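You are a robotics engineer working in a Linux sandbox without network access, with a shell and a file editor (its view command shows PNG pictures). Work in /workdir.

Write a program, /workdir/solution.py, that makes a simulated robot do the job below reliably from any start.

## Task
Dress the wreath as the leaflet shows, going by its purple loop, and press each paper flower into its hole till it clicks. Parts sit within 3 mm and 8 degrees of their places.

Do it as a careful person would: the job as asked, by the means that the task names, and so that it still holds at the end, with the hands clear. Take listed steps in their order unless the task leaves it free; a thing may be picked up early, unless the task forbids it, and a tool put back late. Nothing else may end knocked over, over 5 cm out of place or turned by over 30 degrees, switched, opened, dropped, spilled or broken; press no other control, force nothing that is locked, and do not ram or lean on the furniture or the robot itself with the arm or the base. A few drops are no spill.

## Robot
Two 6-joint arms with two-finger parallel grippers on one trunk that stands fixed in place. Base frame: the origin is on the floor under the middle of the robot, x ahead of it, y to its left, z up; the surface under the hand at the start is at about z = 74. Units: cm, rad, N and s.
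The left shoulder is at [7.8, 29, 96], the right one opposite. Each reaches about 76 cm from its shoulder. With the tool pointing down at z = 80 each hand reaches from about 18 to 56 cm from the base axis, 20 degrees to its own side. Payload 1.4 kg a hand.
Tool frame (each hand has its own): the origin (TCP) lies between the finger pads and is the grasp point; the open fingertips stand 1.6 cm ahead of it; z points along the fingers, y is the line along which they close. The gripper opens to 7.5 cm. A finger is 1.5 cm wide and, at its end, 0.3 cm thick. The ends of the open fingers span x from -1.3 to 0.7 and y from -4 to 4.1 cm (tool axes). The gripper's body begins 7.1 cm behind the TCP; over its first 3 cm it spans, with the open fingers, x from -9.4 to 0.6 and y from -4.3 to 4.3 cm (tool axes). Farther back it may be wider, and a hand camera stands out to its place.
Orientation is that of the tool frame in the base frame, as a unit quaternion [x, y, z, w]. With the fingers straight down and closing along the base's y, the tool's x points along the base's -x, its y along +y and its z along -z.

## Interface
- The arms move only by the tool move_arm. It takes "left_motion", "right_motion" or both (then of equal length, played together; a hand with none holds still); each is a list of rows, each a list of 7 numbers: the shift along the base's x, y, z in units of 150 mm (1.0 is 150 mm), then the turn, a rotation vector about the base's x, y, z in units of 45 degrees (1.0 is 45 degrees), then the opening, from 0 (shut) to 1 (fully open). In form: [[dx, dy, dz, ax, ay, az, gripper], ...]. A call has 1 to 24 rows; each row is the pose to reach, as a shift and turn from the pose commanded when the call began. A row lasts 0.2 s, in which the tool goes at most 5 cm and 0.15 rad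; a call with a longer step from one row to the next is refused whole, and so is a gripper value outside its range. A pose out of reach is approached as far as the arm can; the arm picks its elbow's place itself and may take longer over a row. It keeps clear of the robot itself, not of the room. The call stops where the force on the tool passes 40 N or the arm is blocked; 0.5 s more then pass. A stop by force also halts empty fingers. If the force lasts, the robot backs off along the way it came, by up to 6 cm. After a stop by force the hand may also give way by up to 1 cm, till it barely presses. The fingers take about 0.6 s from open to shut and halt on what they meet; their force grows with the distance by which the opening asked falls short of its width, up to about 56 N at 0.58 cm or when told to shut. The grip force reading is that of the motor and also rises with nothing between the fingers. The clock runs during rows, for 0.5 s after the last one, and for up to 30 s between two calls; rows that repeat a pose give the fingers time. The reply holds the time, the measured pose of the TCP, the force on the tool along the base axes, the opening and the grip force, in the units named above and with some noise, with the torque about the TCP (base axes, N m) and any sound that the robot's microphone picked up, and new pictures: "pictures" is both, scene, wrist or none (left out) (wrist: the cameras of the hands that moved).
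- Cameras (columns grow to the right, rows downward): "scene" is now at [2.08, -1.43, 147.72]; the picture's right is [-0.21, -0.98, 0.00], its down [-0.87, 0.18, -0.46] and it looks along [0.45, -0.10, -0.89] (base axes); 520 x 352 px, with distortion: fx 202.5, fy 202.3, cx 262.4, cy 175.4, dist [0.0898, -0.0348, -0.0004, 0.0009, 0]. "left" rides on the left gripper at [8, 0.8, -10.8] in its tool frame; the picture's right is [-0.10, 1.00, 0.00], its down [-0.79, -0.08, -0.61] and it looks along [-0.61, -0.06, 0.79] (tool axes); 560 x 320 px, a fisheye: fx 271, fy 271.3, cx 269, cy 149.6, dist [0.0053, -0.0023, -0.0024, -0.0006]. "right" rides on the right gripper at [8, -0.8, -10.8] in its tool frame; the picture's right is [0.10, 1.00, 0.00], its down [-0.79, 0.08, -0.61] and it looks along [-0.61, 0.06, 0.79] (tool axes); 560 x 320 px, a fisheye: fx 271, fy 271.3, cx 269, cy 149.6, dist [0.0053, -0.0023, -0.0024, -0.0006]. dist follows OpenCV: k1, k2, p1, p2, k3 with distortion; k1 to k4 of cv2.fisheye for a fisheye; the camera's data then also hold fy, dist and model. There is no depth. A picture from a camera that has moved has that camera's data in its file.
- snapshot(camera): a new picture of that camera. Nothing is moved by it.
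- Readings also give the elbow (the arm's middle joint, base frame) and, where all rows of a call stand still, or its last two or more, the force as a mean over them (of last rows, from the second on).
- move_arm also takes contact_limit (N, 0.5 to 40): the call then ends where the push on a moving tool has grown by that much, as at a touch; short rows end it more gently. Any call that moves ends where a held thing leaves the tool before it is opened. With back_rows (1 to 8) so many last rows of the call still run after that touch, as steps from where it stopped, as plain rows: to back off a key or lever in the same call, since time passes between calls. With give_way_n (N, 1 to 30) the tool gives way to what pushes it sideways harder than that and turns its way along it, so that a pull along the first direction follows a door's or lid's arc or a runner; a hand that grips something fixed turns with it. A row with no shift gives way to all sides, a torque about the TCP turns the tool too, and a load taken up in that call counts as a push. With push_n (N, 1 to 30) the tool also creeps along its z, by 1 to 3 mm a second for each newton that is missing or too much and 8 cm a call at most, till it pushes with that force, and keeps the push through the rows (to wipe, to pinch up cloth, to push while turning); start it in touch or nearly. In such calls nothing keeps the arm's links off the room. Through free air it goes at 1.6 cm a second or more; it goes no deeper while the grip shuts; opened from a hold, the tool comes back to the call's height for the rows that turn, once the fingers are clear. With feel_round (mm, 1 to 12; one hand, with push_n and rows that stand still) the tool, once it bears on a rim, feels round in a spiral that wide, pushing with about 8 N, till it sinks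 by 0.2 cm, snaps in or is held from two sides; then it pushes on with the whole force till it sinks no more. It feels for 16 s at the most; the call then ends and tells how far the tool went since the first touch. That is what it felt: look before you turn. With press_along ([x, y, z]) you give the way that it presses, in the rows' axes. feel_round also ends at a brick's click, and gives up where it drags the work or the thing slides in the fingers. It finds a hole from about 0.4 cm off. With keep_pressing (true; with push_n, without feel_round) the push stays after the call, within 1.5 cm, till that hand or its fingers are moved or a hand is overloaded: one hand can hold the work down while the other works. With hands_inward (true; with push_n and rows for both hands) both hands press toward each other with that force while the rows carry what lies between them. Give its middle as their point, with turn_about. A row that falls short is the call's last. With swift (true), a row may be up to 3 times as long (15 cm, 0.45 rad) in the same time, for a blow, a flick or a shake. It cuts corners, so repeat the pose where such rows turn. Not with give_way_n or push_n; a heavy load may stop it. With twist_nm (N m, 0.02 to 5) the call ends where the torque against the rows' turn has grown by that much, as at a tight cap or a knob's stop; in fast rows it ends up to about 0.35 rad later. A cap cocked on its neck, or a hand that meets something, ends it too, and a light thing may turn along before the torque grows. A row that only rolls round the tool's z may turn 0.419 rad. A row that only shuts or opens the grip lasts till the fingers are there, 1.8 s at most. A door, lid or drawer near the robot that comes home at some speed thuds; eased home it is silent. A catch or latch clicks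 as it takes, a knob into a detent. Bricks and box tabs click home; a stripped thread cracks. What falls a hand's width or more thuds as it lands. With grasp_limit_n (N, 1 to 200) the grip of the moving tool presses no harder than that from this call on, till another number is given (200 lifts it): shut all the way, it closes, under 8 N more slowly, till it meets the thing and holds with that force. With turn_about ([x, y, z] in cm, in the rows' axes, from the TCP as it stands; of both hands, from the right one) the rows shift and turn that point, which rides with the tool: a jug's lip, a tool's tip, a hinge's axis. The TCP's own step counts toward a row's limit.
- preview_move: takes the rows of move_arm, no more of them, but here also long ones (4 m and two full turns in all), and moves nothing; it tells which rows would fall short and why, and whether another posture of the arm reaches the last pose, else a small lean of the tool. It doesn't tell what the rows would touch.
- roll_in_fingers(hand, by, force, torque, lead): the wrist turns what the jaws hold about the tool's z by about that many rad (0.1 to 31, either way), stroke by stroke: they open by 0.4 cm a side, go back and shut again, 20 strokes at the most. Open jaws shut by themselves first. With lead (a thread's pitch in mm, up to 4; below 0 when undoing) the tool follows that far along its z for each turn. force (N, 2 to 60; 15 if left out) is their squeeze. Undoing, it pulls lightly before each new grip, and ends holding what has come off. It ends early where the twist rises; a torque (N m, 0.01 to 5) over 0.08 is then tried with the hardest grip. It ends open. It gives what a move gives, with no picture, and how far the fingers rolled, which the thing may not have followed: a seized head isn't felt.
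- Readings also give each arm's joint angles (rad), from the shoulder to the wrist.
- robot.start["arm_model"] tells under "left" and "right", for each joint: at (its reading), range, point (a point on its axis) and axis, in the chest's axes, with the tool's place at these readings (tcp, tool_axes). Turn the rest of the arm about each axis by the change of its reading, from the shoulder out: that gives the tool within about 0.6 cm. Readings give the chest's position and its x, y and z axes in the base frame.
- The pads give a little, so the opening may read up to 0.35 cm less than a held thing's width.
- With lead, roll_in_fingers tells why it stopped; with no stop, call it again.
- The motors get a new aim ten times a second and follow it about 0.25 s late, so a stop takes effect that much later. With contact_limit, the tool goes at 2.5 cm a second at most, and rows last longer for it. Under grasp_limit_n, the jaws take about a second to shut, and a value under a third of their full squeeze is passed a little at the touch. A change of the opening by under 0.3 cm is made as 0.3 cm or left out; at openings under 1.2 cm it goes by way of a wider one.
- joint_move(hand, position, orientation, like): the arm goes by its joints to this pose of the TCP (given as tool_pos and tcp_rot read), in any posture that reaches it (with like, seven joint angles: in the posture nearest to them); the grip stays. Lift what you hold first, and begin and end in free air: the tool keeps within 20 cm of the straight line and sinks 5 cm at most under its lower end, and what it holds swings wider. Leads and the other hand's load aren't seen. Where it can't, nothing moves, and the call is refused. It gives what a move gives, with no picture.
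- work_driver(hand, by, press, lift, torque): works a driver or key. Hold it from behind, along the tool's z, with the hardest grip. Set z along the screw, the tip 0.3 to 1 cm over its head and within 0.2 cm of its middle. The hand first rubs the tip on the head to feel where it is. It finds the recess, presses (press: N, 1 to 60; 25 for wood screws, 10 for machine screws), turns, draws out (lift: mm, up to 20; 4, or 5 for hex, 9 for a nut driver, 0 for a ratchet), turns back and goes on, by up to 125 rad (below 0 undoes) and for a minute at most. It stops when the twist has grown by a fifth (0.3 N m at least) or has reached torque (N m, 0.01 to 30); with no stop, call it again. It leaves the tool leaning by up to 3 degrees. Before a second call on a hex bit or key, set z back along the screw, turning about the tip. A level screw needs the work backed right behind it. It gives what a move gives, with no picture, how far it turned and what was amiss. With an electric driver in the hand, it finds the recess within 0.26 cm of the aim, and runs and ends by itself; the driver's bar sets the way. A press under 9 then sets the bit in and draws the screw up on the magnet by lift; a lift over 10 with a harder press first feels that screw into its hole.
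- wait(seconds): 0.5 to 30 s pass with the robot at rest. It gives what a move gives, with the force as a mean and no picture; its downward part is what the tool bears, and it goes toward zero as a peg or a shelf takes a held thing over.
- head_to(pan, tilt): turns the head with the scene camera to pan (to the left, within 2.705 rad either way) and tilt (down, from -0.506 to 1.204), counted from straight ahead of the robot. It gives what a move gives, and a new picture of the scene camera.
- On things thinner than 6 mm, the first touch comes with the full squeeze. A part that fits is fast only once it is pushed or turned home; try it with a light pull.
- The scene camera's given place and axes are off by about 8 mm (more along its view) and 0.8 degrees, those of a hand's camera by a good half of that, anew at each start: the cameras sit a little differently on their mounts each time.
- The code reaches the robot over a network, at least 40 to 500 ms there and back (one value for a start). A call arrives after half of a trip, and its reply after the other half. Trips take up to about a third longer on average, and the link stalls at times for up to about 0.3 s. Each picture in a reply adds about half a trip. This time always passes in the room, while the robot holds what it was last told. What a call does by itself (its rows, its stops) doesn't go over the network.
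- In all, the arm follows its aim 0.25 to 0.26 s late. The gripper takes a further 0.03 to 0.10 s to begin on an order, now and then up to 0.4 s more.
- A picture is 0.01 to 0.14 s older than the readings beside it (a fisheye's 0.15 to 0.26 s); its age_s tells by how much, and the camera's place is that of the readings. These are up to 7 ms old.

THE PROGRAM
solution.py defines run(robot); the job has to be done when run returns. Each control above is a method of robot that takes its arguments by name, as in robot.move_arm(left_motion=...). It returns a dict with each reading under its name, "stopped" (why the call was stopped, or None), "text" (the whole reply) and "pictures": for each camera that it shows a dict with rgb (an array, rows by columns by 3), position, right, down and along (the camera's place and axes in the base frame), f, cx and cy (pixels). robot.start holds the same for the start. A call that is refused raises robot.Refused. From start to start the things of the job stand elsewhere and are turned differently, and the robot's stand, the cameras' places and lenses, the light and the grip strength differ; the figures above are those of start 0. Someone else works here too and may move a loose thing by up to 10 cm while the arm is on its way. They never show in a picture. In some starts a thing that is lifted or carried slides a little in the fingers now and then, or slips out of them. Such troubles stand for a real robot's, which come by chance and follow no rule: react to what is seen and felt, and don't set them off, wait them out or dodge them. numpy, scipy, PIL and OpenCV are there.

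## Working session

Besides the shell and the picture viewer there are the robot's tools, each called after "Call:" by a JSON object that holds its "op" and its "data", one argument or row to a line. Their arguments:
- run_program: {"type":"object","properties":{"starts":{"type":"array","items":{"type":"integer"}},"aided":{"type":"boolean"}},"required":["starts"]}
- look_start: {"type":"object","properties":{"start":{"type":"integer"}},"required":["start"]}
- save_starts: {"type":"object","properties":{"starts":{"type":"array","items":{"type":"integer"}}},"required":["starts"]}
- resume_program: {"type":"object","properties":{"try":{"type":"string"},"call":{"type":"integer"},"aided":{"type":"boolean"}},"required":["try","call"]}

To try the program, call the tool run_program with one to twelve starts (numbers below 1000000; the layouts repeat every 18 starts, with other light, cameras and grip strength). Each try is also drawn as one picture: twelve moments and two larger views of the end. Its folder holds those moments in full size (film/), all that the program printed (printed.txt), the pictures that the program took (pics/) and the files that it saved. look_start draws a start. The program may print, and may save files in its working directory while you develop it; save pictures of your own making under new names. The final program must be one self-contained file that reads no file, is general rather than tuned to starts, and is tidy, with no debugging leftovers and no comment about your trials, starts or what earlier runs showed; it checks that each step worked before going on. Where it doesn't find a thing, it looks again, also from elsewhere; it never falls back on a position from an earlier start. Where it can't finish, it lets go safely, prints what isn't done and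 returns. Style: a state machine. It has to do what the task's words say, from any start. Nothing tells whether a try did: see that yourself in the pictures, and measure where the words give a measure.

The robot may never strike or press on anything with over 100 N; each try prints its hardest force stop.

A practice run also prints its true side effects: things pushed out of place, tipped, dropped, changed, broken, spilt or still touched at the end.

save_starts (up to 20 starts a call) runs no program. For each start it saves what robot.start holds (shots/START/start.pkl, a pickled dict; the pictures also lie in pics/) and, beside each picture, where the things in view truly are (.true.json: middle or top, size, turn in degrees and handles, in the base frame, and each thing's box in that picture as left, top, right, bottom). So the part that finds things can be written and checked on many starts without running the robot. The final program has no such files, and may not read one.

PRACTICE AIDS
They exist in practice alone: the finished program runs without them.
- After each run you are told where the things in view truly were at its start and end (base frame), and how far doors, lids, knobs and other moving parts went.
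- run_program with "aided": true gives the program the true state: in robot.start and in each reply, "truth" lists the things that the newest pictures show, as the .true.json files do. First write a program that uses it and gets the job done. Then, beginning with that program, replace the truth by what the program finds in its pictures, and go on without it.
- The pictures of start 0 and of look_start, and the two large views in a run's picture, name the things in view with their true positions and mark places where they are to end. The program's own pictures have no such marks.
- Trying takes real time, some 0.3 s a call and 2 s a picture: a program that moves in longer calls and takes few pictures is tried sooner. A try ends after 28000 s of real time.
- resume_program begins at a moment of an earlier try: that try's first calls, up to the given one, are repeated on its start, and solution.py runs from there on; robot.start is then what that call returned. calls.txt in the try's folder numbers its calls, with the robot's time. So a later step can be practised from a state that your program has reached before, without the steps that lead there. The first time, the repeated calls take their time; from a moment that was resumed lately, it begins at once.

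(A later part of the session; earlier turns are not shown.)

```bash
cd /workdir; cat src/p7_world.py src/p8_plan.py
```

```text
# ---------------------------------------------------------------- what is known of the table

@dataclass(eq=False)
class Flower:
    """A flower on the table, or in the tool's frame while it is held."""

    colour: str
    waist: np.ndarray  # the middle of its widest ring
    axis: np.ndarray = None  # from peg to bloom; None till a hand's camera has seen it
    tries: int = 0

    @property
    def kind(self):
        return KINDS[self.colour]

    @property
    def tip(self):
        return self.waist - self.kind.waist * self.axis

    def moved(self, x):
        """This flower, shifted and turned about its waist by six numbers."""
        return Flower(self.colour, self.waist + x[:3], turn(x[3:]) @ self.axis, self.tries)

    def distance(self, points):
        kind, d = self.kind, points - self.waist
        if self.axis is None:
            return norm(d) - kind.width / 2 - 0.4
        along = d @ self.axis
        out = norm(d - along[..., None] * self.axis)
        return np.minimum(beyond(out - kind.width / 2 + 0.8, np.abs(along - 0.25) - 0.2) - 0.8,
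                          beyond(out - 0.6, np.abs(along + kind.waist / 2) - kind.waist / 2))


def beyond(*past):
    """Distance from a block, given how far a point lies past each of its bounds."""
    past = np.stack(past, -1)
    return norm(np.maximum(past, 0)) + np.minimum(past.max(-1), 0)


def box_distance(box, points):
    q = np.abs((points[..., :2] - box[:2]) @ rot(2, box[2])[:2, :2]) - box[3:5]
    return beyond(q[..., 0], q[..., 1], points[..., 2] - box[5])


def body_distance(points):
    """Distance from the plate that carries the arms, and from their shoulders."""
    x, y, z = points[..., 0], np.abs(points[..., 1]), points[..., 2]
    return np.minimum(beyond(x - 16.3, y - 42, z - PLATE_TOP), beyond(np.hypot(x - 6, y - 30) - 6, z - 102))


def resting_height(kind, tilt):
    """Height of a flower's waist over a level on which it rests at this tilt."""
    out, along = kind.width / 2 * np.abs(np.sin(tilt)), np.cos(tilt)
    return np.max([kind.waist * along, out, 0.85 * out - (kind.height - kind.waist) * along], 0)


class World:
    """Where the wreath, the flowers and the other things are."""

    def __init__(self):
        self.ring = self.pattern = self.table = self.allowed = None
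        self.boxes, self.boards, self.flowers, self.decoys = [], [], [], []
        self.seated = set()

    @property
    def holes(self):
        return hole_places(self.ring)

    def free_holes(self, colour):
        return [k for k in range(HOLES) if self.pattern[k] == colour and k not in self.seated]

    def in_hole(self, k):
        return Flower(self.pattern[k], self.holes[k] + (KINDS[self.pattern[k]].waist - PEG) * UP, UP)

    def missing(self):
        return HOLES - len(self.seated) - len(self.flowers)

    def ground(self, xy):
        """Height of the table or of the board under these points."""
        level = np.full(xy.shape[:-1], TABLE_Z)
        for board in self.boards:
            level[box_distance(np.r_[board, BOARD_HALF, 1], lifted(xy, 0)) < 0] = BOARD_TOP
        return level

    def distance(self, points):
        """Distance from the nearest thing on the table, exact up to a few cm."""
        gap = points[..., 2] - TABLE_Z
        for box in self.boxes:
            gap = np.minimum(gap, box_distance(box, points) - 1)
        low = points[..., 2] < TABLE_Z + 10
        points, least = points[low], gap[low]
        ring = beyond(np.abs(norm(points[:, :2] - self.ring[:2]) - 11.5) - 4, points[:, 2] - RING_TOP - 0.1)
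        loop = np.r_[placed(self.ring, np.array([[16.5, 0]]))[0], self.ring[2], 2, 2, RING_TOP - 0.4]
        for box in [loop] + [np.r_[board, BOARD_HALF, BOARD_TOP] for board in self.boards]:
            least = np.minimum(least, box_distance(box, points))
        for flower in self.flowers + [self.in_hole(k) for k in self.seated]:
            near = (np.abs(points[:, 0] - flower.waist[0]) < 8) & (np.abs(points[:, 1] - flower.waist[1]) < 8)
            least[near] = np.minimum(least[near], flower.distance(points[near]))
        gap[low] = np.minimum(least, ring)
        return gap

    def settle(self, flower, ray):
        """Draw a flower, as fitted along this line of sight, to the nearest pose in which it can rest."""
        kind, tilt = flower.kind, np.arccos(flower.axis[2])
        rest = min((0, kind.lying, kind.sideways, np.pi), key=lambda rest: abs(rest - tilt))
        level = RING_TOP if norm((self.holes - flower.waist)[:, :2]).min() < 1 else self.ground(flower.waist[None, :2])[0]
        height = level + resting_height(kind, rest) - PEG * (rest == 0 and level > TABLE_Z) - flower.waist[2]
        if abs(rest - tilt) < 0.3:
            flower.axis = direction(rest, bearing(flower.axis))
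            flower.waist = flower.waist + ray * 0.6 * height / ray[2] * (abs(height) < 0.9)

    def note_furnishings(self, view):
        table, tall, self.boxes = find_furnishings(view, self.ring)
        self.table = STEP * cv2.distanceTransform(table, cv2.DIST_L2, 3)
        front = np.roll(table, -int(8 / STEP), 0) * (PLAN[..., 0] < self.ring[0])  # the robot may hide the front edge
        self.allowed = cv2.erode(table | front, disc(3)) > cv2.dilate(tall, disc(2))

    def note_blooms(self, view):
        """Bring the loose flowers up to date. Those that the scene camera misses give way to new ones."""
        seated = [self.in_hole(k) for k in self.seated]
        ranks = {flower: 9 if view.arm else 0.2 for flower in self.flowers}
        unseen = list(self.flowers)
        for strength, colour, place in find_blooms(view, self.allowed):
            def offset(flower):
                return norm(view.on_level(view.project(flower.waist), place[2]) - place) + 9 * (flower.colour != colour)

            if (any(offset(flower) < 2 for flower in seated) or sum(norm((decoy - place)[:2]) < 2 for decoy in self.decoys) > 1
                    or (view.arm and norm(place - view.position) > 40)):
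                continue
            flower = min(unseen, key=offset, default=None)
            if flower and offset(flower) < 3:
                unseen.remove(flower)
                if offset(flower) > 1.5:
                    flower.axis = None
            else:
                flower = Flower(colour, place)
            if flower.axis is None:
                flower.waist = place
            ranks[flower] = max(ranks.get(flower, 0), strength)
        ranked = sorted(ranks, key=ranks.get, reverse=True)
        self.flowers = [flower for colour in KINDS
                        for flower in [f for f in ranked if f.colour == colour][:len(self.free_holes(colour))]]

    def note_boards(self, view):
        dots = board_marks(view)[1]
        self.boards = [sharpen_board(dots, board) for board in self.boards]

    def note_eyelets(self, view, k):
        """Fit the ring to the eyelets in a close view. Gives the place of one hole, or None if the ring is elsewhere."""
        seen = view.on_level(find_eyelets(view), RING_TOP)
        seen = seen[norm(seen - view.position) < 32]
        free = np.array([j for j in range(HOLES) if j not in self.seated])
        numbers = free[norm(seen[:, None] - self.holes[free]).argmin(1)]
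        near = norm(seen - self.holes[numbers]) < 2
        if near.sum() <= (~near).sum():
            return None
        seen, numbers, before = seen[near], numbers[near], self.ring
        self.ring = least_squares(lambda x: np.r_[(hole_places(x)[numbers] - seen).ravel() / 0.2, (x - before) * [1, 1, 15]],
                                  before, loss="soft_l1").x
        offsets = seen - self.holes[numbers]
        weights = (norm(offsets) < 0.6) / (1 + norm(seen - self.holes[k]) ** 2) + 1e-6
        return self.holes[k] + weights @ offsets / weights.sum()


def ring_level(view):
    """The height at which the ring's top appears in a close view, by the spacing of the nearest eyelets."""
    seen = view.on_level(find_eyelets(view), RING_TOP)
    seen = seen[norm(seen - view.position) < 24]
    scales = norm(seen[:, None] - seen)[np.triu_indices(len(seen), 1)] / (2 * RING_RADIUS * np.sin(PITCH / 2))
    drops = (1 / scales[np.abs(scales - 1) < 0.07] - 1) * (view.position[2] - RING_TOP)
    return RING_TOP - (drops.sum() + 0.07) / (len(drops) + 0.5)


def see_bloom(view, hold):
    """The held flower, moved to where the hand's camera shows its bloom."""
    p, R = view.arm.pose()
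    glimpse = Glimpse(view, hold.colour, p + R @ hold.waist, reaches=[0])
    hold = hold.moved(np.r_[0, -hold.waist[1], 0, 0, 0, 0])

    def misses(x):
        flower = hold.moved(x)
        return np.r_[(glimpse.draw(p + R @ flower.waist, R @ flower.axis) - glimpse.seen).ravel(), x * [7, 50, 7, 10, 36, 10]]

    return hold.moved(least_squares(misses, np.zeros(6), max_nfev=15, ftol=1e-3).x)


def see_hold(view, hold):
    hold = see_bloom(view, hold)
    return see_peg(view, hold, clarity=0.45) or hold


def see_peg(view, hold, clarity=0.3):
    """The held flower, turned and shifted so that its peg lies where it shows. None if it does not show clearly."""
    p, R = view.arm.pose()
    seen, strength = locate_peg(view, p + R @ hold.tip, R @ hold.axis)

    def misses(x):
        flower = hold.moved(x)
        off = landmarks(view, p + R @ flower.tip, R @ flower.axis) - seen
        return np.r_[off[0] / 0.1, off[1] / 0.6, x / [0.06, 0.06, 0.06, 0.08, 0.08, 0.08]]

    return hold.moved(least_squares(misses, np.zeros(6)).x) if strength > clarity else None


def see_contact(view, hold, hole):
    """How far beyond and beside the eyelet's middle the held flower's tip appears, and whether the near rim hides it."""
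    p, R = view.arm.pose()
    tip, axis, frame = p + R @ hold.tip, R @ hold.axis, rot(2, bearing(hole - view.position))
    beside = np.ones(view.rgb.shape[:2], np.float32)
    for profile in (PEG_PROFILE + [-0.05, 0.06], np.vstack([PEG_PROFILE[2:] + [0, 0.06], COLLAR_PROFILE]), CALYX_PROFILE):
        cv2.fillConvexPoly(beside, cv2.convexHull(view.project(lathe(profile, tip, axis)).round().astype(np.int32)), 0)
    patch = np.dstack(np.meshgrid(*[np.linspace(-1.25, 1.25, 101)] * 2))
    pixels, radius = view.project(hole + lifted(patch, 0) @ frame.T), norm(patch)
    (red, green, _), beside = cv2.split(sample(view.rgb, pixels)), sample(beside, pixels)
    brass = np.clip((red / np.median(red[beside > 0.5]) - 1.2) / 0.6, 0, 1)
    fit = cv2.filter2D((brass - 0.4) * beside, -1, (np.abs(radius - 0.52) < 0.15).astype(np.float32), borderType=cv2.BORDER_CONSTANT)
    middle = patch[radius < 0.6][fit[radius < 0.6].argmax()]
    ahead, aside = ((view.on_level(view.project(tip), hole[2]) - hole) @ frame)[:2] - middle
    patch -= middle
    strip = (np.abs(patch[..., 1] - np.clip(aside, -0.25, 0.25)) < 0.02) & (patch[..., 0] < 0.1)
    rim, mouth = ((red + green)[strip & part] for part in (np.abs(norm(patch) - 0.5) < 0.12, norm(patch) < 0.3))
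    return ahead, aside, abs(aside) < 0.3 and ahead < 0 and rim.max() > 1.25 * mouth.min()


# ---------------------------------------------------------------- planning

# The hand as balls. A finger's rows are x, z and radius; the palm's are x, y, z and radius.
FINGER = np.array([[0.5, 1.4, 0.2], [-0.3, 1.4, 0.2], [0.45, 0, 0.35], [-1.3, 0, 0.35], [0.3, -1.5, 0.55], [-1.2, -1.5, 0.55],
                   [-2.7, -1.5, 0.55], [0.1, -3.2, 0.75], [-2.1, -3.2, 0.75], [-4.1, -3.2, 0.75], [0, -5.5, 0.9],
                   [-3, -5.5, 0.9], [-6.2, -5.5, 0.9]])
PALM = np.array([[x, y, -8.5, 1.8] for x in (-0.8, -4.4, -7.8) for y in (-3, 3)] + [[-4.4, 0, -16.6, 4], [3.5, 0, -12, 1.3]])

# Costs have no unit: a comfortable pose costs about 1.
HOPELESS = 16
DETOUR = 6  # laying a flower down to take it anew
SLANTS = np.radians(np.arange(20, 57, 6))  # angles between the fingers and a flower's axis at which its peg shows
HOVER = 5.5

Grasp = namedtuple("Grasp", "p R opening cost numbers")


def balls(arm, a, p, R, opening):
    """Centres and radii of balls that fill the hand and the wrist."""
    parts = np.vstack([np.c_[FINGER[:, 0], side * FINGER[:, 2], FINGER[:, 1:]] for side in (1, -1)]
                      + [PALM, [8.7, 0.8 * arm.sense, -11.7, 2.3]])
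    sides = np.r_[np.repeat([1, -1], len(FINGER)), np.zeros(len(PALM) + 1)]
    local = parts[:, :3] + np.asarray(opening)[..., None, None] / 2 * np.outer(sides, [0, 1, 0])
    pitch_joint, wrist = np.moveaxis(arm.chain.joints(a)[..., 1:, :], -2, 0)
    motor = wrist - 5.5 * (rot(2, a[..., 0]) @ rot(1, a[..., 1:4].sum(-1)))[..., 0]
    centres = np.concatenate([p[..., None, :] + local @ np.swapaxes(R, -1, -2), np.stack([motor, pitch_joint], -2)], -2)
    return centres, np.r_[parts[:, 3], 3.2, 4]


def pinch(gap, scale=0.35):
    """The cost of passing this close."""
    return np.exp(-np.maximum(gap, 0) / scale) + 2 * np.maximum(-gap, 0) / scale


def joint_cost(arm, a):
    room = np.minimum(a - arm.chain.limits[:, 0], arm.chain.limits[:, 1] - a) / [0.15, 0.15, 0.4, 0.15, 0.15, 0.15]
    return 3 * (np.clip(1 - room, 0, 1) ** 2).sum(-1) + HOPELESS * (room.min(-1) < 0.05) + np.maximum(-room, 0).sum(-1)


def body_cost(arm, a, opening, margin=0.0):
    """The robot keeps clear of itself by its own readings, so these count here."""
    centres, radii = balls(arm, a, *arm.chain.forward(a), opening)
    return 4 * pinch((body_distance(centres) - radii).min(-1) - margin - 0.6, 0.5)


def pose_cost(world, arm, p, R, opening, margin=0.0):
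    """How hard these poses are to reach, and how close to other things they bring the hand."""
    a = arm.solve(p, R)
    cost = joint_cost(arm, a) + 2 * norm(arm.pose(a)[0] - p)
    for failed in arm.failures:
        cost += 4 * np.exp(-norm(a - failed) ** 2 / 0.1)
    near = cost < 2 * HOPELESS
    a, opening = a[near], np.broadcast_to(opening, cost.shape)[near]
    centres, radii = balls(arm, a, p[near], R[near], opening)
    cost[near] += 0.7 * pinch(world.distance(centres) - radii - margin).sum(-1) + body_cost(arm, a, opening, margin)
    return np.where(near, cost, cost + HOPELESS)


def sight_cost(world, target, eye, reaches, width):
    """What stands between a camera and what it is to see."""
    points = target[..., None, :] + np.array(reaches)[:, None] * unit(eye - target)[..., None, :]
    return pinch(np.minimum(world.distance(points), body_distance(points)) - width).max(-1)


def plan_route(world, arm, goal, hold):
    """Angles on the way to a goal: straight through joint space, bowed where that would come too close."""
    def path(bow, t):
        return arm.angles + t[:, None] * (goal - arm.angles) + (4 * t * (1 - t))[:, None] * bow[..., None, :]

    def cost(bow):
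        a = path(bow, np.linspace(0.04, 0.96, 14))
        p, R = arm.pose(a)
        centres, radii = balls(arm, a, p, R, arm.opening)
        gaps = (np.min([centres[..., 2] - TABLE_Z - 6] + [box_distance(box, centres) - 2 for box in world.boxes], 0) - radii).min(-1)
        total = joint_cost(arm, a) + body_cost(arm, a, arm.opening, 1.0)
        if hold:
            tip = p + R @ hold.tip
            gaps = np.minimum(gaps, tip[..., 2] - TABLE_Z - 6)
            total += 0.3 * pinch(on_plan(world.table, tip[..., :2]) - 3, 2) + 0.1 * np.maximum(tip[..., 2] - TABLE_Z - 10, 0)
        return (total + 4 * pinch(gaps, 0.6)).mean(-1) + 2 * norm(bow)

    bow = np.zeros((1, 6))
    if cost(bow)[0] > 0.3:
        bow = np.vstack([bow, search(cost, [-0.3, -0.6, -0.6, -0.6, -0.5, -0.5], [0.3, 0.3, 0.6, 0.6, 0.5, 0.5], 300)[0]])
    bow = bow[cost(bow).argmin()]
    return path(bow, np.array([0.15, 0.35, 0.6, 0.85]) if bow.any() else np.zeros(0))


VIEW_BOUNDS = np.array([[-0.7, -0.9, -2, -0.35, -0.35, 14], [1.3, 0.9, 2, 0.35, -0.05, 40]])


def viewing(arm, target, x):
    """Tool poses and lines of sight for rows of pitch, swing, roll, the target's place in the picture and its range."""
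    R = rot(2, bearing(target - arm.chain.base)) @ rot(1, np.pi - x[..., 0]) @ rot(0, x[..., 1]) @ rot(2, x[..., 2])
    place, axes = arm.camera_mount()
    ray = apply(R @ axes, unit(lifted(x[..., 3:5], 1)))
    return target - x[..., 5:] * ray - R @ place, R, ray


def view_cost(world, arm, p, R):
    return pose_cost(world, arm, p, R, arm.FULL_OPENING, 1.5) + pinch((p + 1.6 * R[..., 2])[..., 2] - TABLE_Z - 8)


def plan_view(world, arm, target, distance, other_ray=None):
    """Angles for a look at a place: from above, or across an earlier line of sight."""
    def cost(x):
        p, R, ray = viewing(arm, target, x)
        aim = 3 * (1 + ray[:, 2]) if other_ray is None else 6 * (ray @ other_ray - 0.65) ** 2 + 6 * (ray[:, 2] + 0.75) ** 2
        return (view_cost(world, arm, p, R) + aim + ((x[:, 5] - distance) / 10) ** 2
                + sight_cost(world, target, target - ray, [5, 7, 10], 1.5) + 0.15 * norm(arm.solve(p, R) - arm.angles))

    return arm.solve(*viewing(arm, target, search(cost, *VIEW_BOUNDS)[0])[:2])


def plan_calibration(world, arm, count=7):
    """Angles for looks at the whole ring, as unlike each other as can be."""
    low, high = VIEW_BOUNDS * [0.8, 0.7, 0.8, 0.4, 1, 0] + [[0, 0, 0, 0, 0.08, 23], [0, 0, 0, 0, -0.15, 36]]
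    p, R, ray = viewing(arm, lifted(world.ring[:2], RING_TOP), RANDOM.uniform(low, high, (4000, 6)))
    a = arm.solve(p, R)[(view_cost(world, arm, p, R) < 0.4) & (ray[:, 2] < -0.6) & (p[:, 2] > TABLE_Z + 11)]
    chosen = [a[norm(a - a.mean(0)).argmin()]]
    while len(chosen) < count:
        chosen.append(a[norm((a[:, None] - np.array(chosen)) * [2, 2, 2, 1, 1, 0.7]).min(1).argmax()])
    return sorted(chosen, key=lambda angles: angles[5])


def holding(hold, heading, tilt=0.0):
    """Tool axes that tilt the held flower toward a heading, about the closing line."""
    side = unit([0, 1, 0] - hold.axis[1] * hold.axis)
    return rot(2, heading) @ rot(1, tilt) @ np.array([np.cross(side, hold.axis), side, hold.axis])


def plan_insertion(world, arm, hold):
    """The cost, the hole and the heading of the best way to set this flower into the wreath."""
    free = world.free_holes(hold.colour)
    numbers, heading = grid(free, np.radians(np.arange(0, 360, 4)))
    hole, R = world.holes[numbers], holding(hold, heading)
    p, opening = hole - PEG * UP - R @ hold.tip, hold.kind.width + 0.8
    above = arm.solve(p + (HOVER + PEG) * UP, R)
    sight = arm.camera_mount()[0] - hold.tip
    cost = (pose_cost(world, arm, p, R, opening) + 0.5 * joint_cost(arm, above) + 0.2 * (above[:, 4] ** 2 + above[:, 5] ** 2)
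            + 0.7 * sight_cost(world, hole, hole + R @ sight, [3, 4, 5, 6.5], 0.3)
            + 0.5 * ((np.arccos(unit(sight) @ hold.axis) - 0.98) / 0.1) ** 2 + (hold.axis[1] / 0.3) ** 2)
    other = next(other for other in arm.link.arms.values() if other is not arm)
    best = np.argmin(cost - 0.15 * np.maximum(norm(hole - other.chain.base) - 45, 0))  # leave it the holes that suit it
    return cost[best], numbers[best], heading[best]


def insertion_costs(world, arm, colour):
    """What setting a flower of this colour would cost, for each of the SLANTS."""
    holds = (Flower(colour, np.array([0, 0, 0.6]), direction(np.pi - slant, np.pi)) for slant in SLANTS)
    return np.array([plan_insertion(world, arm, hold)[0] for hold in holds])


def slant_of(axis):
    """The angle from the fingers to a held flower's peg, positive toward the camera."""
    return np.arctan2(-axis[..., 0], -axis[..., 2])


def detour_cost(outlook, kind, slant):
    """The cost of going on by way of the table: from most grips a flower can be laid on its peg, else on its side."""
    def laying(tilt):
        return np.minimum(np.abs(slant - tilt - 0.1), np.abs(slant + tilt - 0.1)) ** 2 / 0.3

    best = min(costs.min() for costs in outlook.values())
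    return best + DETOUR + np.minimum(laying(kind.lying + 0.2), DETOUR / 2 + laying(kind.sideways))


def withdrawn(p, R):
    """Where the hand waits before it goes down to a pose."""
    return p + 6.3 * unit(UP - R[..., 2])


def plan_grasp(world, arm, flower, outlook, near=None):
    """The best grasp, with what follows it. Its numbers are heading, lean, side tilt, opening, offset and depth."""
    def pose(x):
        R = rot(2, x[..., 0]) @ rot(0, x[..., 2]) @ rot(1, np.pi - x[..., 1])
        return flower.waist - apply(R[..., 1:], x[..., 4:]), R

    def cost(x):
        p, R = pose(x)
        axis = flower.axis @ R
        slant, above = slant_of(axis), arm.solve(withdrawn(p, R), R)
        rest = np.minimum(np.interp(slant, SLANTS, outlook[arm], 99, 99) + 99 * (np.abs(axis[:, 1]) > 0.4),
                          detour_cost(outlook, flower.kind, slant))
        return (pose_cost(world, arm, p, R, x[:, 3]) + 0.5 * (joint_cost(arm, above) + body_cost(arm, above, x[:, 3])) + rest
                + 6 * np.tanh(2 * axis[:, 1] ** 2) + 2 * x[:, 4] ** 2 + 3 * (x[:, 5] - 0.6) ** 2 + 2 * x[:, 2] ** 2)

    radial = bearing(flower.waist - arm.chain.base)
    low = np.array([radial - 2.5, -0.75, -0.4, flower.kind.width + 0.5, -0.6, 0.3])
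    high = np.array([radial + 2.5, 1.05, 0.4, arm.FULL_OPENING, 0.6, 1.3])
    if near:
        reach = np.array([0.25, 0.15, 0.15, 2, 1, 1])
        low, high = np.maximum(low, near.numbers - reach), np.minimum(high, near.numbers + reach)
    x, value = search(cost, low, high, 600 if near else 5000)
    return Grasp(*pose(x), x[3], value, x)


def plan_lay_down(world, arm, hold, outlook):
    """The cost and the pose of laying the held flower where it can be taken in a better grip."""
    kind = hold.kind

    def pose(x):
        R = holding(hold, x[..., 2], x[..., 3])
        level = world.ground(x[..., :2])
        waist = lifted(x[..., :2], level + resting_height(kind, x[..., 3]))
        p = waist - R @ hold.waist
        lowest = p[..., 2] + 1.6 * R[..., 2, 2] - 0.7 * np.abs(R[..., 2, 0]) - 3 * np.abs(R[..., 2, 1])
        return p + np.maximum(level + 0.3 - lowest, 0.1)[..., None] * UP, R, level

    def cost(x):
        p, R, level = pose(x)
        on_peg = np.abs(x[:, 3]) < 1.45
        tilt = np.where(on_peg, kind.lying, kind.sideways)
        waist = lifted(x[:, :2], level + resting_height(kind, tilt))
        around = lifted(x[:, None, :2] + circle([0.1, 3.6], 8), level[:, None] + 1.5)
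        uneven = np.abs(world.distance(around) - 1.5).sum(1) + pinch(on_plan(world.table, x[:, :2]) - 5, 1.5) * 3
        slant = np.where(on_peg, x[:, 4], kind.sideways - 0.3)
        again = stance(x[:, 2] + np.pi * (x[:, 3] < 0), slant - tilt)
        rest = np.min([pose_cost(world, taker, waist - 0.8 * again[..., 2], again, kind.width + 2)
                       + np.where(on_peg, np.interp(slant, SLANTS, costs), DETOUR + costs.min())
                       for taker, costs in outlook.items()], 0)
        return (pose_cost(world, arm, p, R, kind.width + 1.2) + 0.5 * joint_cost(arm, arm.solve(p + 6 * UP, R)) + rest + uneven
                + ((np.abs(x[:, 3]) - tilt) / 0.2) ** 2 + 0.015 * norm(p - arm.pose()[0]))

    x0, y0 = arm.chain.base[:2]
    slant, found = slant_of(hold.axis), []
    for sign in (1, -1):
        tilts = np.clip(np.sort(sign * (slant - np.array([-0.7, 0.9]))), 0.6, 2.2)
        if np.ptp(tilts) > 0.05:
            tilts = np.sort(sign * tilts)
            found.append(search(cost, [20, y0 - 55, -np.pi, tilts[0], SLANTS[0]], [x0 + 58, y0 + 55, np.pi, tilts[1], SLANTS[-1]], 12000))
    x, value = min(found, key=lambda result: result[1])
    return value, *pose(x)[:2]
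```

```bash
cd /workdir; cat src/p9_job.py
```

```text
# ---------------------------------------------------------------- the job

class Job:
    """A state machine. Each state is a method that returns the next one, or None at the end."""

    HEAD_POSES = ((0, 1.05), (0, 0.8), (0.3, 0.95), (-0.3, 0.95))
    PARKED = np.array([1.25, -0.1, 1.5, 1.5, 0, 0])
    GRIP_FORCE = 20
    MOST_TRIES = 8

    def __init__(self, robot):
        self.link, self.world = Link(robot), World()
        self.arms = list(self.link.arms.values())
        self.scene_shift = np.zeros(3)
        self.sweeps = 0
        self.flower = self.hold = None
        self.glimpses = []
        self.outlook = self.grasp = self.hole = self.heading = self.mouth = self.clicks = None

    # Steps that the states share.

    def travel(self, arm, goal, rest=3):
        arm.go(goal, plan_route(self.world, arm, goal, self.hold if arm is self.arm else None), rest)
        return np.abs(arm.angles - goal).max() < 0.1

    def park(self, arm):
        goal = self.PARKED * [arm.sense, 1, 1, 1, 1, 1]
        for _ in range(3):
            if np.abs(arm.angles - goal).max() < 0.1 or self.travel(arm, goal, rest=0):
                return
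            self.rise(arm, 6)

    def rise(self, arm, by):
        """Straight up, or up and back where the arm is at full stretch."""
        p, _ = arm.pose()
        back = unit((arm.chain.base - p) * [1, 1, 0])
        return any(arm.line(p + by * (UP + share * back), step=1.5, rest=2) for share in (0, 0.5))

    def scene(self):
        view = View(self.link.call("snapshot", camera="scene")["pictures"]["scene"])
        view.position += self.scene_shift
        return view

    def look_at(self, target, distance, other_ray=None):
        self.arm.grip = 1.0
        self.travel(self.arm, plan_view(self.world, self.arm, target, distance, other_ray))
        return self.arm.look()

    def update_ring(self, view):
        ring = find_ring(view, self.world.ring)
        if ring is not None:
            if abs(wrap(ring[2] - self.world.ring[2])) < 0.12:
                ring[2] = self.world.ring[2]  # the hands' cameras know it better
            self.world.ring = ring

    def calibrate(self, arm):
        """Find the arm's errors from looks at the ring. Gives the ring's pose, or None."""
        views = []
        for angles in plan_calibration(self.world, arm):
            self.travel(arm, angles, rest=4)
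            views.append(arm.look())
        self.park(arm)
        sights = [(view, *found) for view in views if (found := number_eyelets(view, self.world.ring[2]))]
        if len(sights) < 5:
            return None
        ring, misfit = fit_arm(arm, sights, find_fingertips(views))
        return ring if misfit < 1.8 else None

    def holds(self):
        """Whether the fingers have a bloom between them."""
        return self.arm.opening > self.hold.kind.width - 1.5

    def over(self, point):
        """The tool's pose that holds the flower upright with its tip at a point."""
        R = holding(self.hold, self.heading)
        return point - R @ self.hold.tip, R

    def let_go(self):
        self.hold = None
        self.arm.set_grip(self.arm.opening + 1.1, rest=2)
        self.rise(self.arm, 7)
        return self.survey

    # The states.

    def prepare(self):
        """Find the wreath, read the leaflet and calibrate the arms."""
        world = self.world
        for arm in self.arms:
            arm.resume()
            self.park(arm)
        for pan, tilt in self.HEAD_POSES:
            view = View(self.link.call("head_to", pan=pan, tilt=tilt)["pictures"]["scene"])
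            world.ring = find_ring(view)
            world.pattern = None if world.ring is None else read_leaflet(view, world.ring)
            if world.pattern:
                break
        else:
            print("Could not find the wreath and read the leaflet.")
            return None
        self.link.call("head_to", pan=self.HEAD_POSES[0][0], tilt=self.HEAD_POSES[0][1])
        world.note_furnishings(self.scene())
        shifts = []
        for arm in self.arms:
            for _ in range(3):
                ring = self.calibrate(arm)
                self.update_ring(self.scene())
                if ring is not None:
                    shifts.append(ring[:2] - world.ring[:2])
                    world.ring[2] = ring[2]
                    break
            else:
                print(f"Could not calibrate the {arm.side} arm.")
                return None
        shifts = [shift for shift in shifts if norm(shift) < 3.5]
        self.scene_shift[:2] = np.mean(shifts, 0) if shifts else 0
        view = self.scene()
        self.update_ring(view)
        world.note_furnishings(view)
        return self.survey

    def survey(self):
        """With the arms out of the way, see where everything is and choose the next flower."""
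        world = self.world
        self.hold, self.glimpses = None, []
        for arm in self.arms:
            self.park(arm)
        view = self.scene()
        self.update_ring(view)
        world.boards = find_boards(view, world.table > 0, world.boards)
        world.note_blooms(view)
        if world.missing() and self.sweeps < 4:
            return self.sweep
        flowers = [flower for flower in world.flowers if flower.tries < self.MOST_TRIES]
        if not flowers:
            return None

        def ranges(points):
            return np.array([norm((points - arm.chain.base)[..., :2]) for arm in self.arms])

        def delay(flower):  # the remote holes come first, while the hand can still lean low over the near ones
            holes = ranges(world.holes[world.free_holes(flower.colour)])
            remotest = holes[:, holes.min(0).argmax()]
            return 0.2 * ranges(flower.waist)[remotest.argmin()] - remotest.min() + 15 * flower.tries - 20 * (flower is self.flower)

        self.flower = min(flowers, key=delay)
        holes = ranges(world.holes[world.free_holes(self.flower.colour)])
        self.arm = self.arms[np.argmin(np.maximum(ranges(self.flower.waist), 45) + 0.3 * holes.min(1))]
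        return self.inspect if self.flower.axis is None else self.plan

    def sweep(self):
        """Look for the flowers that the head cannot see, beginning at the table's front edge."""
        world = self.world
        self.sweeps += 1
        for x, y in ((20, 8), (20, 34), (world.ring[0], 0), (world.ring[0], 30), (world.ring[0] + 16, 25)):
            for self.arm in self.arms:
                if world.missing():
                    world.note_blooms(self.look_at(np.array([x, world.ring[1] + self.arm.sense * y, RING_TOP]), 25))
                    self.park(self.arm)
        return self.survey

    def inspect(self):
        """Find the flower's pose from two close looks."""
        world, flower = self.world, self.flower
        flower.tries += 0.25
        self.glimpses = []
        for _ in range(2):
            view = self.look_at(flower.waist, 17, self.glimpses[0].ray if self.glimpses else None)
            if not self.glimpses:
                world.note_blooms(view)
                world.note_boards(view)
            self.glimpses.append(Glimpse(view, flower.colour, flower.waist))
            if not self.glimpses[-1].good:
                break
        if self.locate():
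            return self.plan
        world.decoys.append(flower.waist)
        world.flowers = [other for other in world.flowers if other is not flower]
        return self.survey

    def locate(self):
        """Fit the flower to the glimpses, true to the last one. False if they show no such flower."""
        flower = self.flower
        if not all(glimpse.good for glimpse in self.glimpses):
            return False
        waist, axis, slip, likeness = fit_flower(self.glimpses, flower.waist)
        if likeness < 0.6 or norm(slip) > 1.2 or not TABLE_Z < waist[2] < TABLE_Z + 9:
            return False
        flower.waist, flower.axis = waist + slip, axis
        self.world.settle(flower, self.glimpses[-1].ray)
        return True

    def plan(self):
        """Choose the arm and the grasp."""
        world, flower = self.world, self.flower
        self.outlook = {arm: insertion_costs(world, arm, flower.colour) for arm in self.arms}
        grasps = {arm: plan_grasp(world, arm, flower, self.outlook) for arm in self.arms}
        arm = min(grasps, key=lambda arm: grasps[arm].cost - 2.5 * (arm is self.arm and bool(self.glimpses)))
        self.grasp = grasps[arm]
        if self.grasp.cost > HOPELESS + 4 * flower.tries:
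            flower.tries += 1
            self.flower = None
            return self.survey
        if arm is self.arm and self.glimpses:
            return self.take
        self.park(self.arm)
        self.arm = arm
        return self.inspect if flower.tries < self.MOST_TRIES else self.survey

    def take(self):
        """Look once more from just above the flower, grip it and lift it."""
        world, arm, flower, grasp = self.world, self.arm, self.flower, self.grasp
        arm.grip = min(1.0, grasp.opening / arm.FULL_OPENING)
        arrived = self.travel(arm, arm.solve(withdrawn(grasp.p, grasp.R), grasp.R))
        view, before = arm.look(), flower.waist
        self.glimpses.append(Glimpse(view, flower.colour, before))
        if not self.locate() or norm(flower.waist - before) > 2:
            flower.axis = None
            flower.tries += 0.5
            return self.survey
        world.note_boards(view)
        grasp = plan_grasp(world, arm, flower, self.outlook, near=grasp)
        arm.grip = min(1.0, grasp.opening / arm.FULL_OPENING)
        if arrived and arm.line(withdrawn(grasp.p, grasp.R), grasp.R):
            miss, (p, R) = arm.reach(grasp.p, grasp.R), arm.pose()
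            self.hold = Flower(flower.colour, (flower.waist - p) @ R * [1, 0, 1], flower.axis @ R, flower.tries)
            if miss < 1:
                arm.set_grip(0, rest=6, grasp_limit_n=self.GRIP_FORCE)
                if self.holds():
                    world.flowers.remove(flower)
                    self.rise(arm, 7)
                    return self.carry
        arm.failures.append(arm.solve(grasp.p, grasp.R))
        flower.axis = None
        flower.tries += 1
        return self.let_go()

    def carry(self):
        """See how the flower sits in the fingers, and decide where it goes."""
        if not self.holds():
            return self.let_go()
        self.hold = see_hold(self.arm.look(), self.hold)
        cost, self.hole, self.heading = plan_insertion(self.world, self.arm, self.hold)
        if cost < detour_cost(self.outlook, self.hold.kind, slant_of(self.hold.axis)) + 1.5 and self.hold.tries < self.MOST_TRIES:
            return self.approach
        return self.lay_down

    def approach(self):
        """Bring the flower over its hole, and check that neither it nor the wreath has moved."""
        arm, before = self.arm, self.hold
        before.tries += 0.25
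        goal = arm.solve(*self.over(self.world.holes[self.hole] + HOVER * UP))
        if not self.travel(arm, goal):
            arm.failures.append(goal)
            before.tries += 1
            return self.carry
        view = arm.look()
        if not self.holds():
            return self.let_go()
        self.hold = see_hold(view, before)
        if self.hold.axis @ before.axis < np.cos(0.25) or norm(self.hold.waist - before.waist) > 1:
            return self.carry
        return self.thread

    def find_wreath(self):
        """The hole is not where it was: stand aside, and let the head find the wreath."""
        arm, world = self.arm, self.world
        self.hold.tries += 0.75
        self.rise(arm, HOVER)
        aside = lifted(world.ring[:2] + [-4, 34 * arm.sense], TABLE_Z + 13)
        self.travel(arm, arm.solve(aside, stance(bearing(aside - arm.chain.base), 0.3)), rest=0)
        self.update_ring(self.scene())
        return self.carry

    def thread(self):
        """Set the peg into its hole. Where it meets the ring beside the hole, that tells the ring's true level."""
        world, arm = self.world, self.arm
        self.clicks, self.mouth, level = self.link.clicks, world.holes[self.hole], None
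        for _ in range(7):
            swing = arm.jacobian(self.hold.tip)[:, 1]
            if not arm.line(*self.over(self.mouth + 1.1 * swing / swing[2]), step=1.3, rest=2):
                break
            view = arm.look()
            if not self.holds():
                return self.let_go()
            hole, hold = world.note_eyelets(view, self.hole), see_peg(view, self.hold)
            if hole is None:
                return self.find_wreath
            if hold is None:
                break
            level = level or ring_level(view) - 0.1
            self.mouth = view.on_level(view.project(hole), level)
            turned, self.hold = hold.axis @ self.hold.axis < np.cos(0.08), hold
            if turned:
                continue
            self.stroke(self.mouth - 0.1 * UP)
            ahead, aside, hidden = see_contact(arm.look(), hold, self.mouth)
            ray = unit(self.mouth - view.position)
            farther = (ahead + (self.mouth - self.tip())[:2] @ unit(ray[:2])) / norm(ray[:2])
            if (ahead > -0.8 if hidden else -0.5 < ahead < 0.25 and abs(aside) < 0.3):
                self.sink(0.6)
                ahead, _, hidden = see_contact(arm.look(), hold, self.mouth)
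            if hidden and ahead < -0.6:
                self.sink(self.tip()[2] + PEG - level)
                return self.press
            self.dip_to(level + 1.0)
            level -= np.clip(farther, -0.6, 0.6) * ray[2]
        arm.failures.append(arm.angles)
        self.hold.tries += 1
        self.rise(arm, HOVER)
        return self.lay_down

    def tip(self):
        p, R = self.arm.pose()
        return p + R @ self.hold.tip

    def dip_to(self, z, beyond=0.0, rest=0):
        self.arm.dip((z - self.tip()[2]) / self.arm.jacobian(self.hold.tip)[2, 1] + beyond, rest)

    def sink(self, by):
        self.arm.line(self.arm.pose()[0] - by * UP, step=0.4, rest=2)

    def stroke(self, aim):
        """Aim with the wrist, then come down by the shoulder alone, so that the other joints keep their aim."""
        arm = self.arm
        for _ in range(2):
            change = np.linalg.solve(arm.jacobian(self.hold.tip)[:, [1, 3, 4]], aim - self.tip())
            arm.land(np.r_[0, 0, 0, change[1:], 0], 0.0025)
        self.dip_to(aim[2], beyond=0.02, rest=3)

    def threaded(self):
        """Whether the held flower stands upright with its peg well inside the hole."""
        self.hold = see_bloom(self.arm.look(), self.hold)
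        off = self.tip() - self.mouth
        return self.holds() and norm(off[:2]) < 0.8 and off[2] < -0.3 and (self.arm.pose()[1] @ self.hold.axis)[2] > np.cos(0.25)

    def regrip(self):
        """Let the threaded flower stand straight, and take it high enough for the fingertips to clear the ring."""
        arm, hold = self.arm, self.hold
        p, R = arm.pose()
        corners = np.stack(grid([-0.5, 0.7], [-arm.opening / 2, arm.opening / 2], [1.6]), -1)
        lack = PEG + 0.6 - ((corners - hold.tip) @ hold.axis).min()
        waist = p + R @ hold.waist
        arm.set_grip(arm.opening + 1.1, rest=4)
        if lack > 0:
            arm.reach(p + min(lack + 0.2, 0.8) * UP, R)
        arm.set_grip(0, rest=6, grasp_limit_n=self.GRIP_FORCE)
        p, R = arm.pose()
        self.hold = Flower(hold.colour, (waist - p) @ R, UP @ R, hold.tries)

    def press(self):
        """Press till it clicks, in a new grip if the first does not do it."""
        world, arm = self.world, self.arm
        for attempt in range(3):
            if attempt:
                self.regrip()
            if self.link.clicks == self.clicks and not self.threaded():
                self.hold.tries += 0.5
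                self.rise(arm, HOVER)
                return self.carry
            for force in (21, 26, 31):
                if self.link.clicks == self.clicks:
                    arm.press(self.hold.tip, -np.outer([0.6 * force, 0.85 * force] + [force] * 4 + [0.5 * force, 6], UP))
            arm.press(self.hold.tip, [0 * UP], rest=1)
            if self.link.clicks > self.clicks:
                world.seated.add(self.hole)
                return self.let_go()
        self.flower = world.in_hole(self.hole)
        self.flower.tries = self.hold.tries + 1
        world.flowers.append(self.flower)
        return self.let_go()

    def lay_down(self):
        """Lay the flower where an arm can take it in a better grip."""
        world, arm, hold = self.world, self.arm, self.hold
        for _ in range(3):
            _, p, R = plan_lay_down(world, arm, hold, self.outlook)
            if self.travel(arm, arm.solve(p + 6.5 * UP, R), rest=1) and (not self.holds() or arm.line(p, R, step=0.8, rest=2)):
                break
            arm.failures.append(arm.solve(p, R))
        if self.holds():
            self.flower = Flower(hold.colour, p + R @ hold.waist, R @ hold.axis, hold.tries + 0.25)
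            world.settle(self.flower, -UP)
            world.flowers.append(self.flower)
        return self.let_go()

    def finish(self):
        """Leave the hands empty and clear, and say what is not done."""
        if self.hold:
            self.lay_down()
        for arm in self.arms:
            self.park(arm)
        left = [k + 1 for k in range(HOLES) if k not in self.world.seated]
        print(f"Not done: holes {left}, counted clockwise from the loop." if left else "Every flower has clicked into its hole.")


def run(robot):
    job = Job(robot)
    state = job.prepare
    for _ in range(600):
        state = state()
        if state is None:
            break
    job.finish()
```

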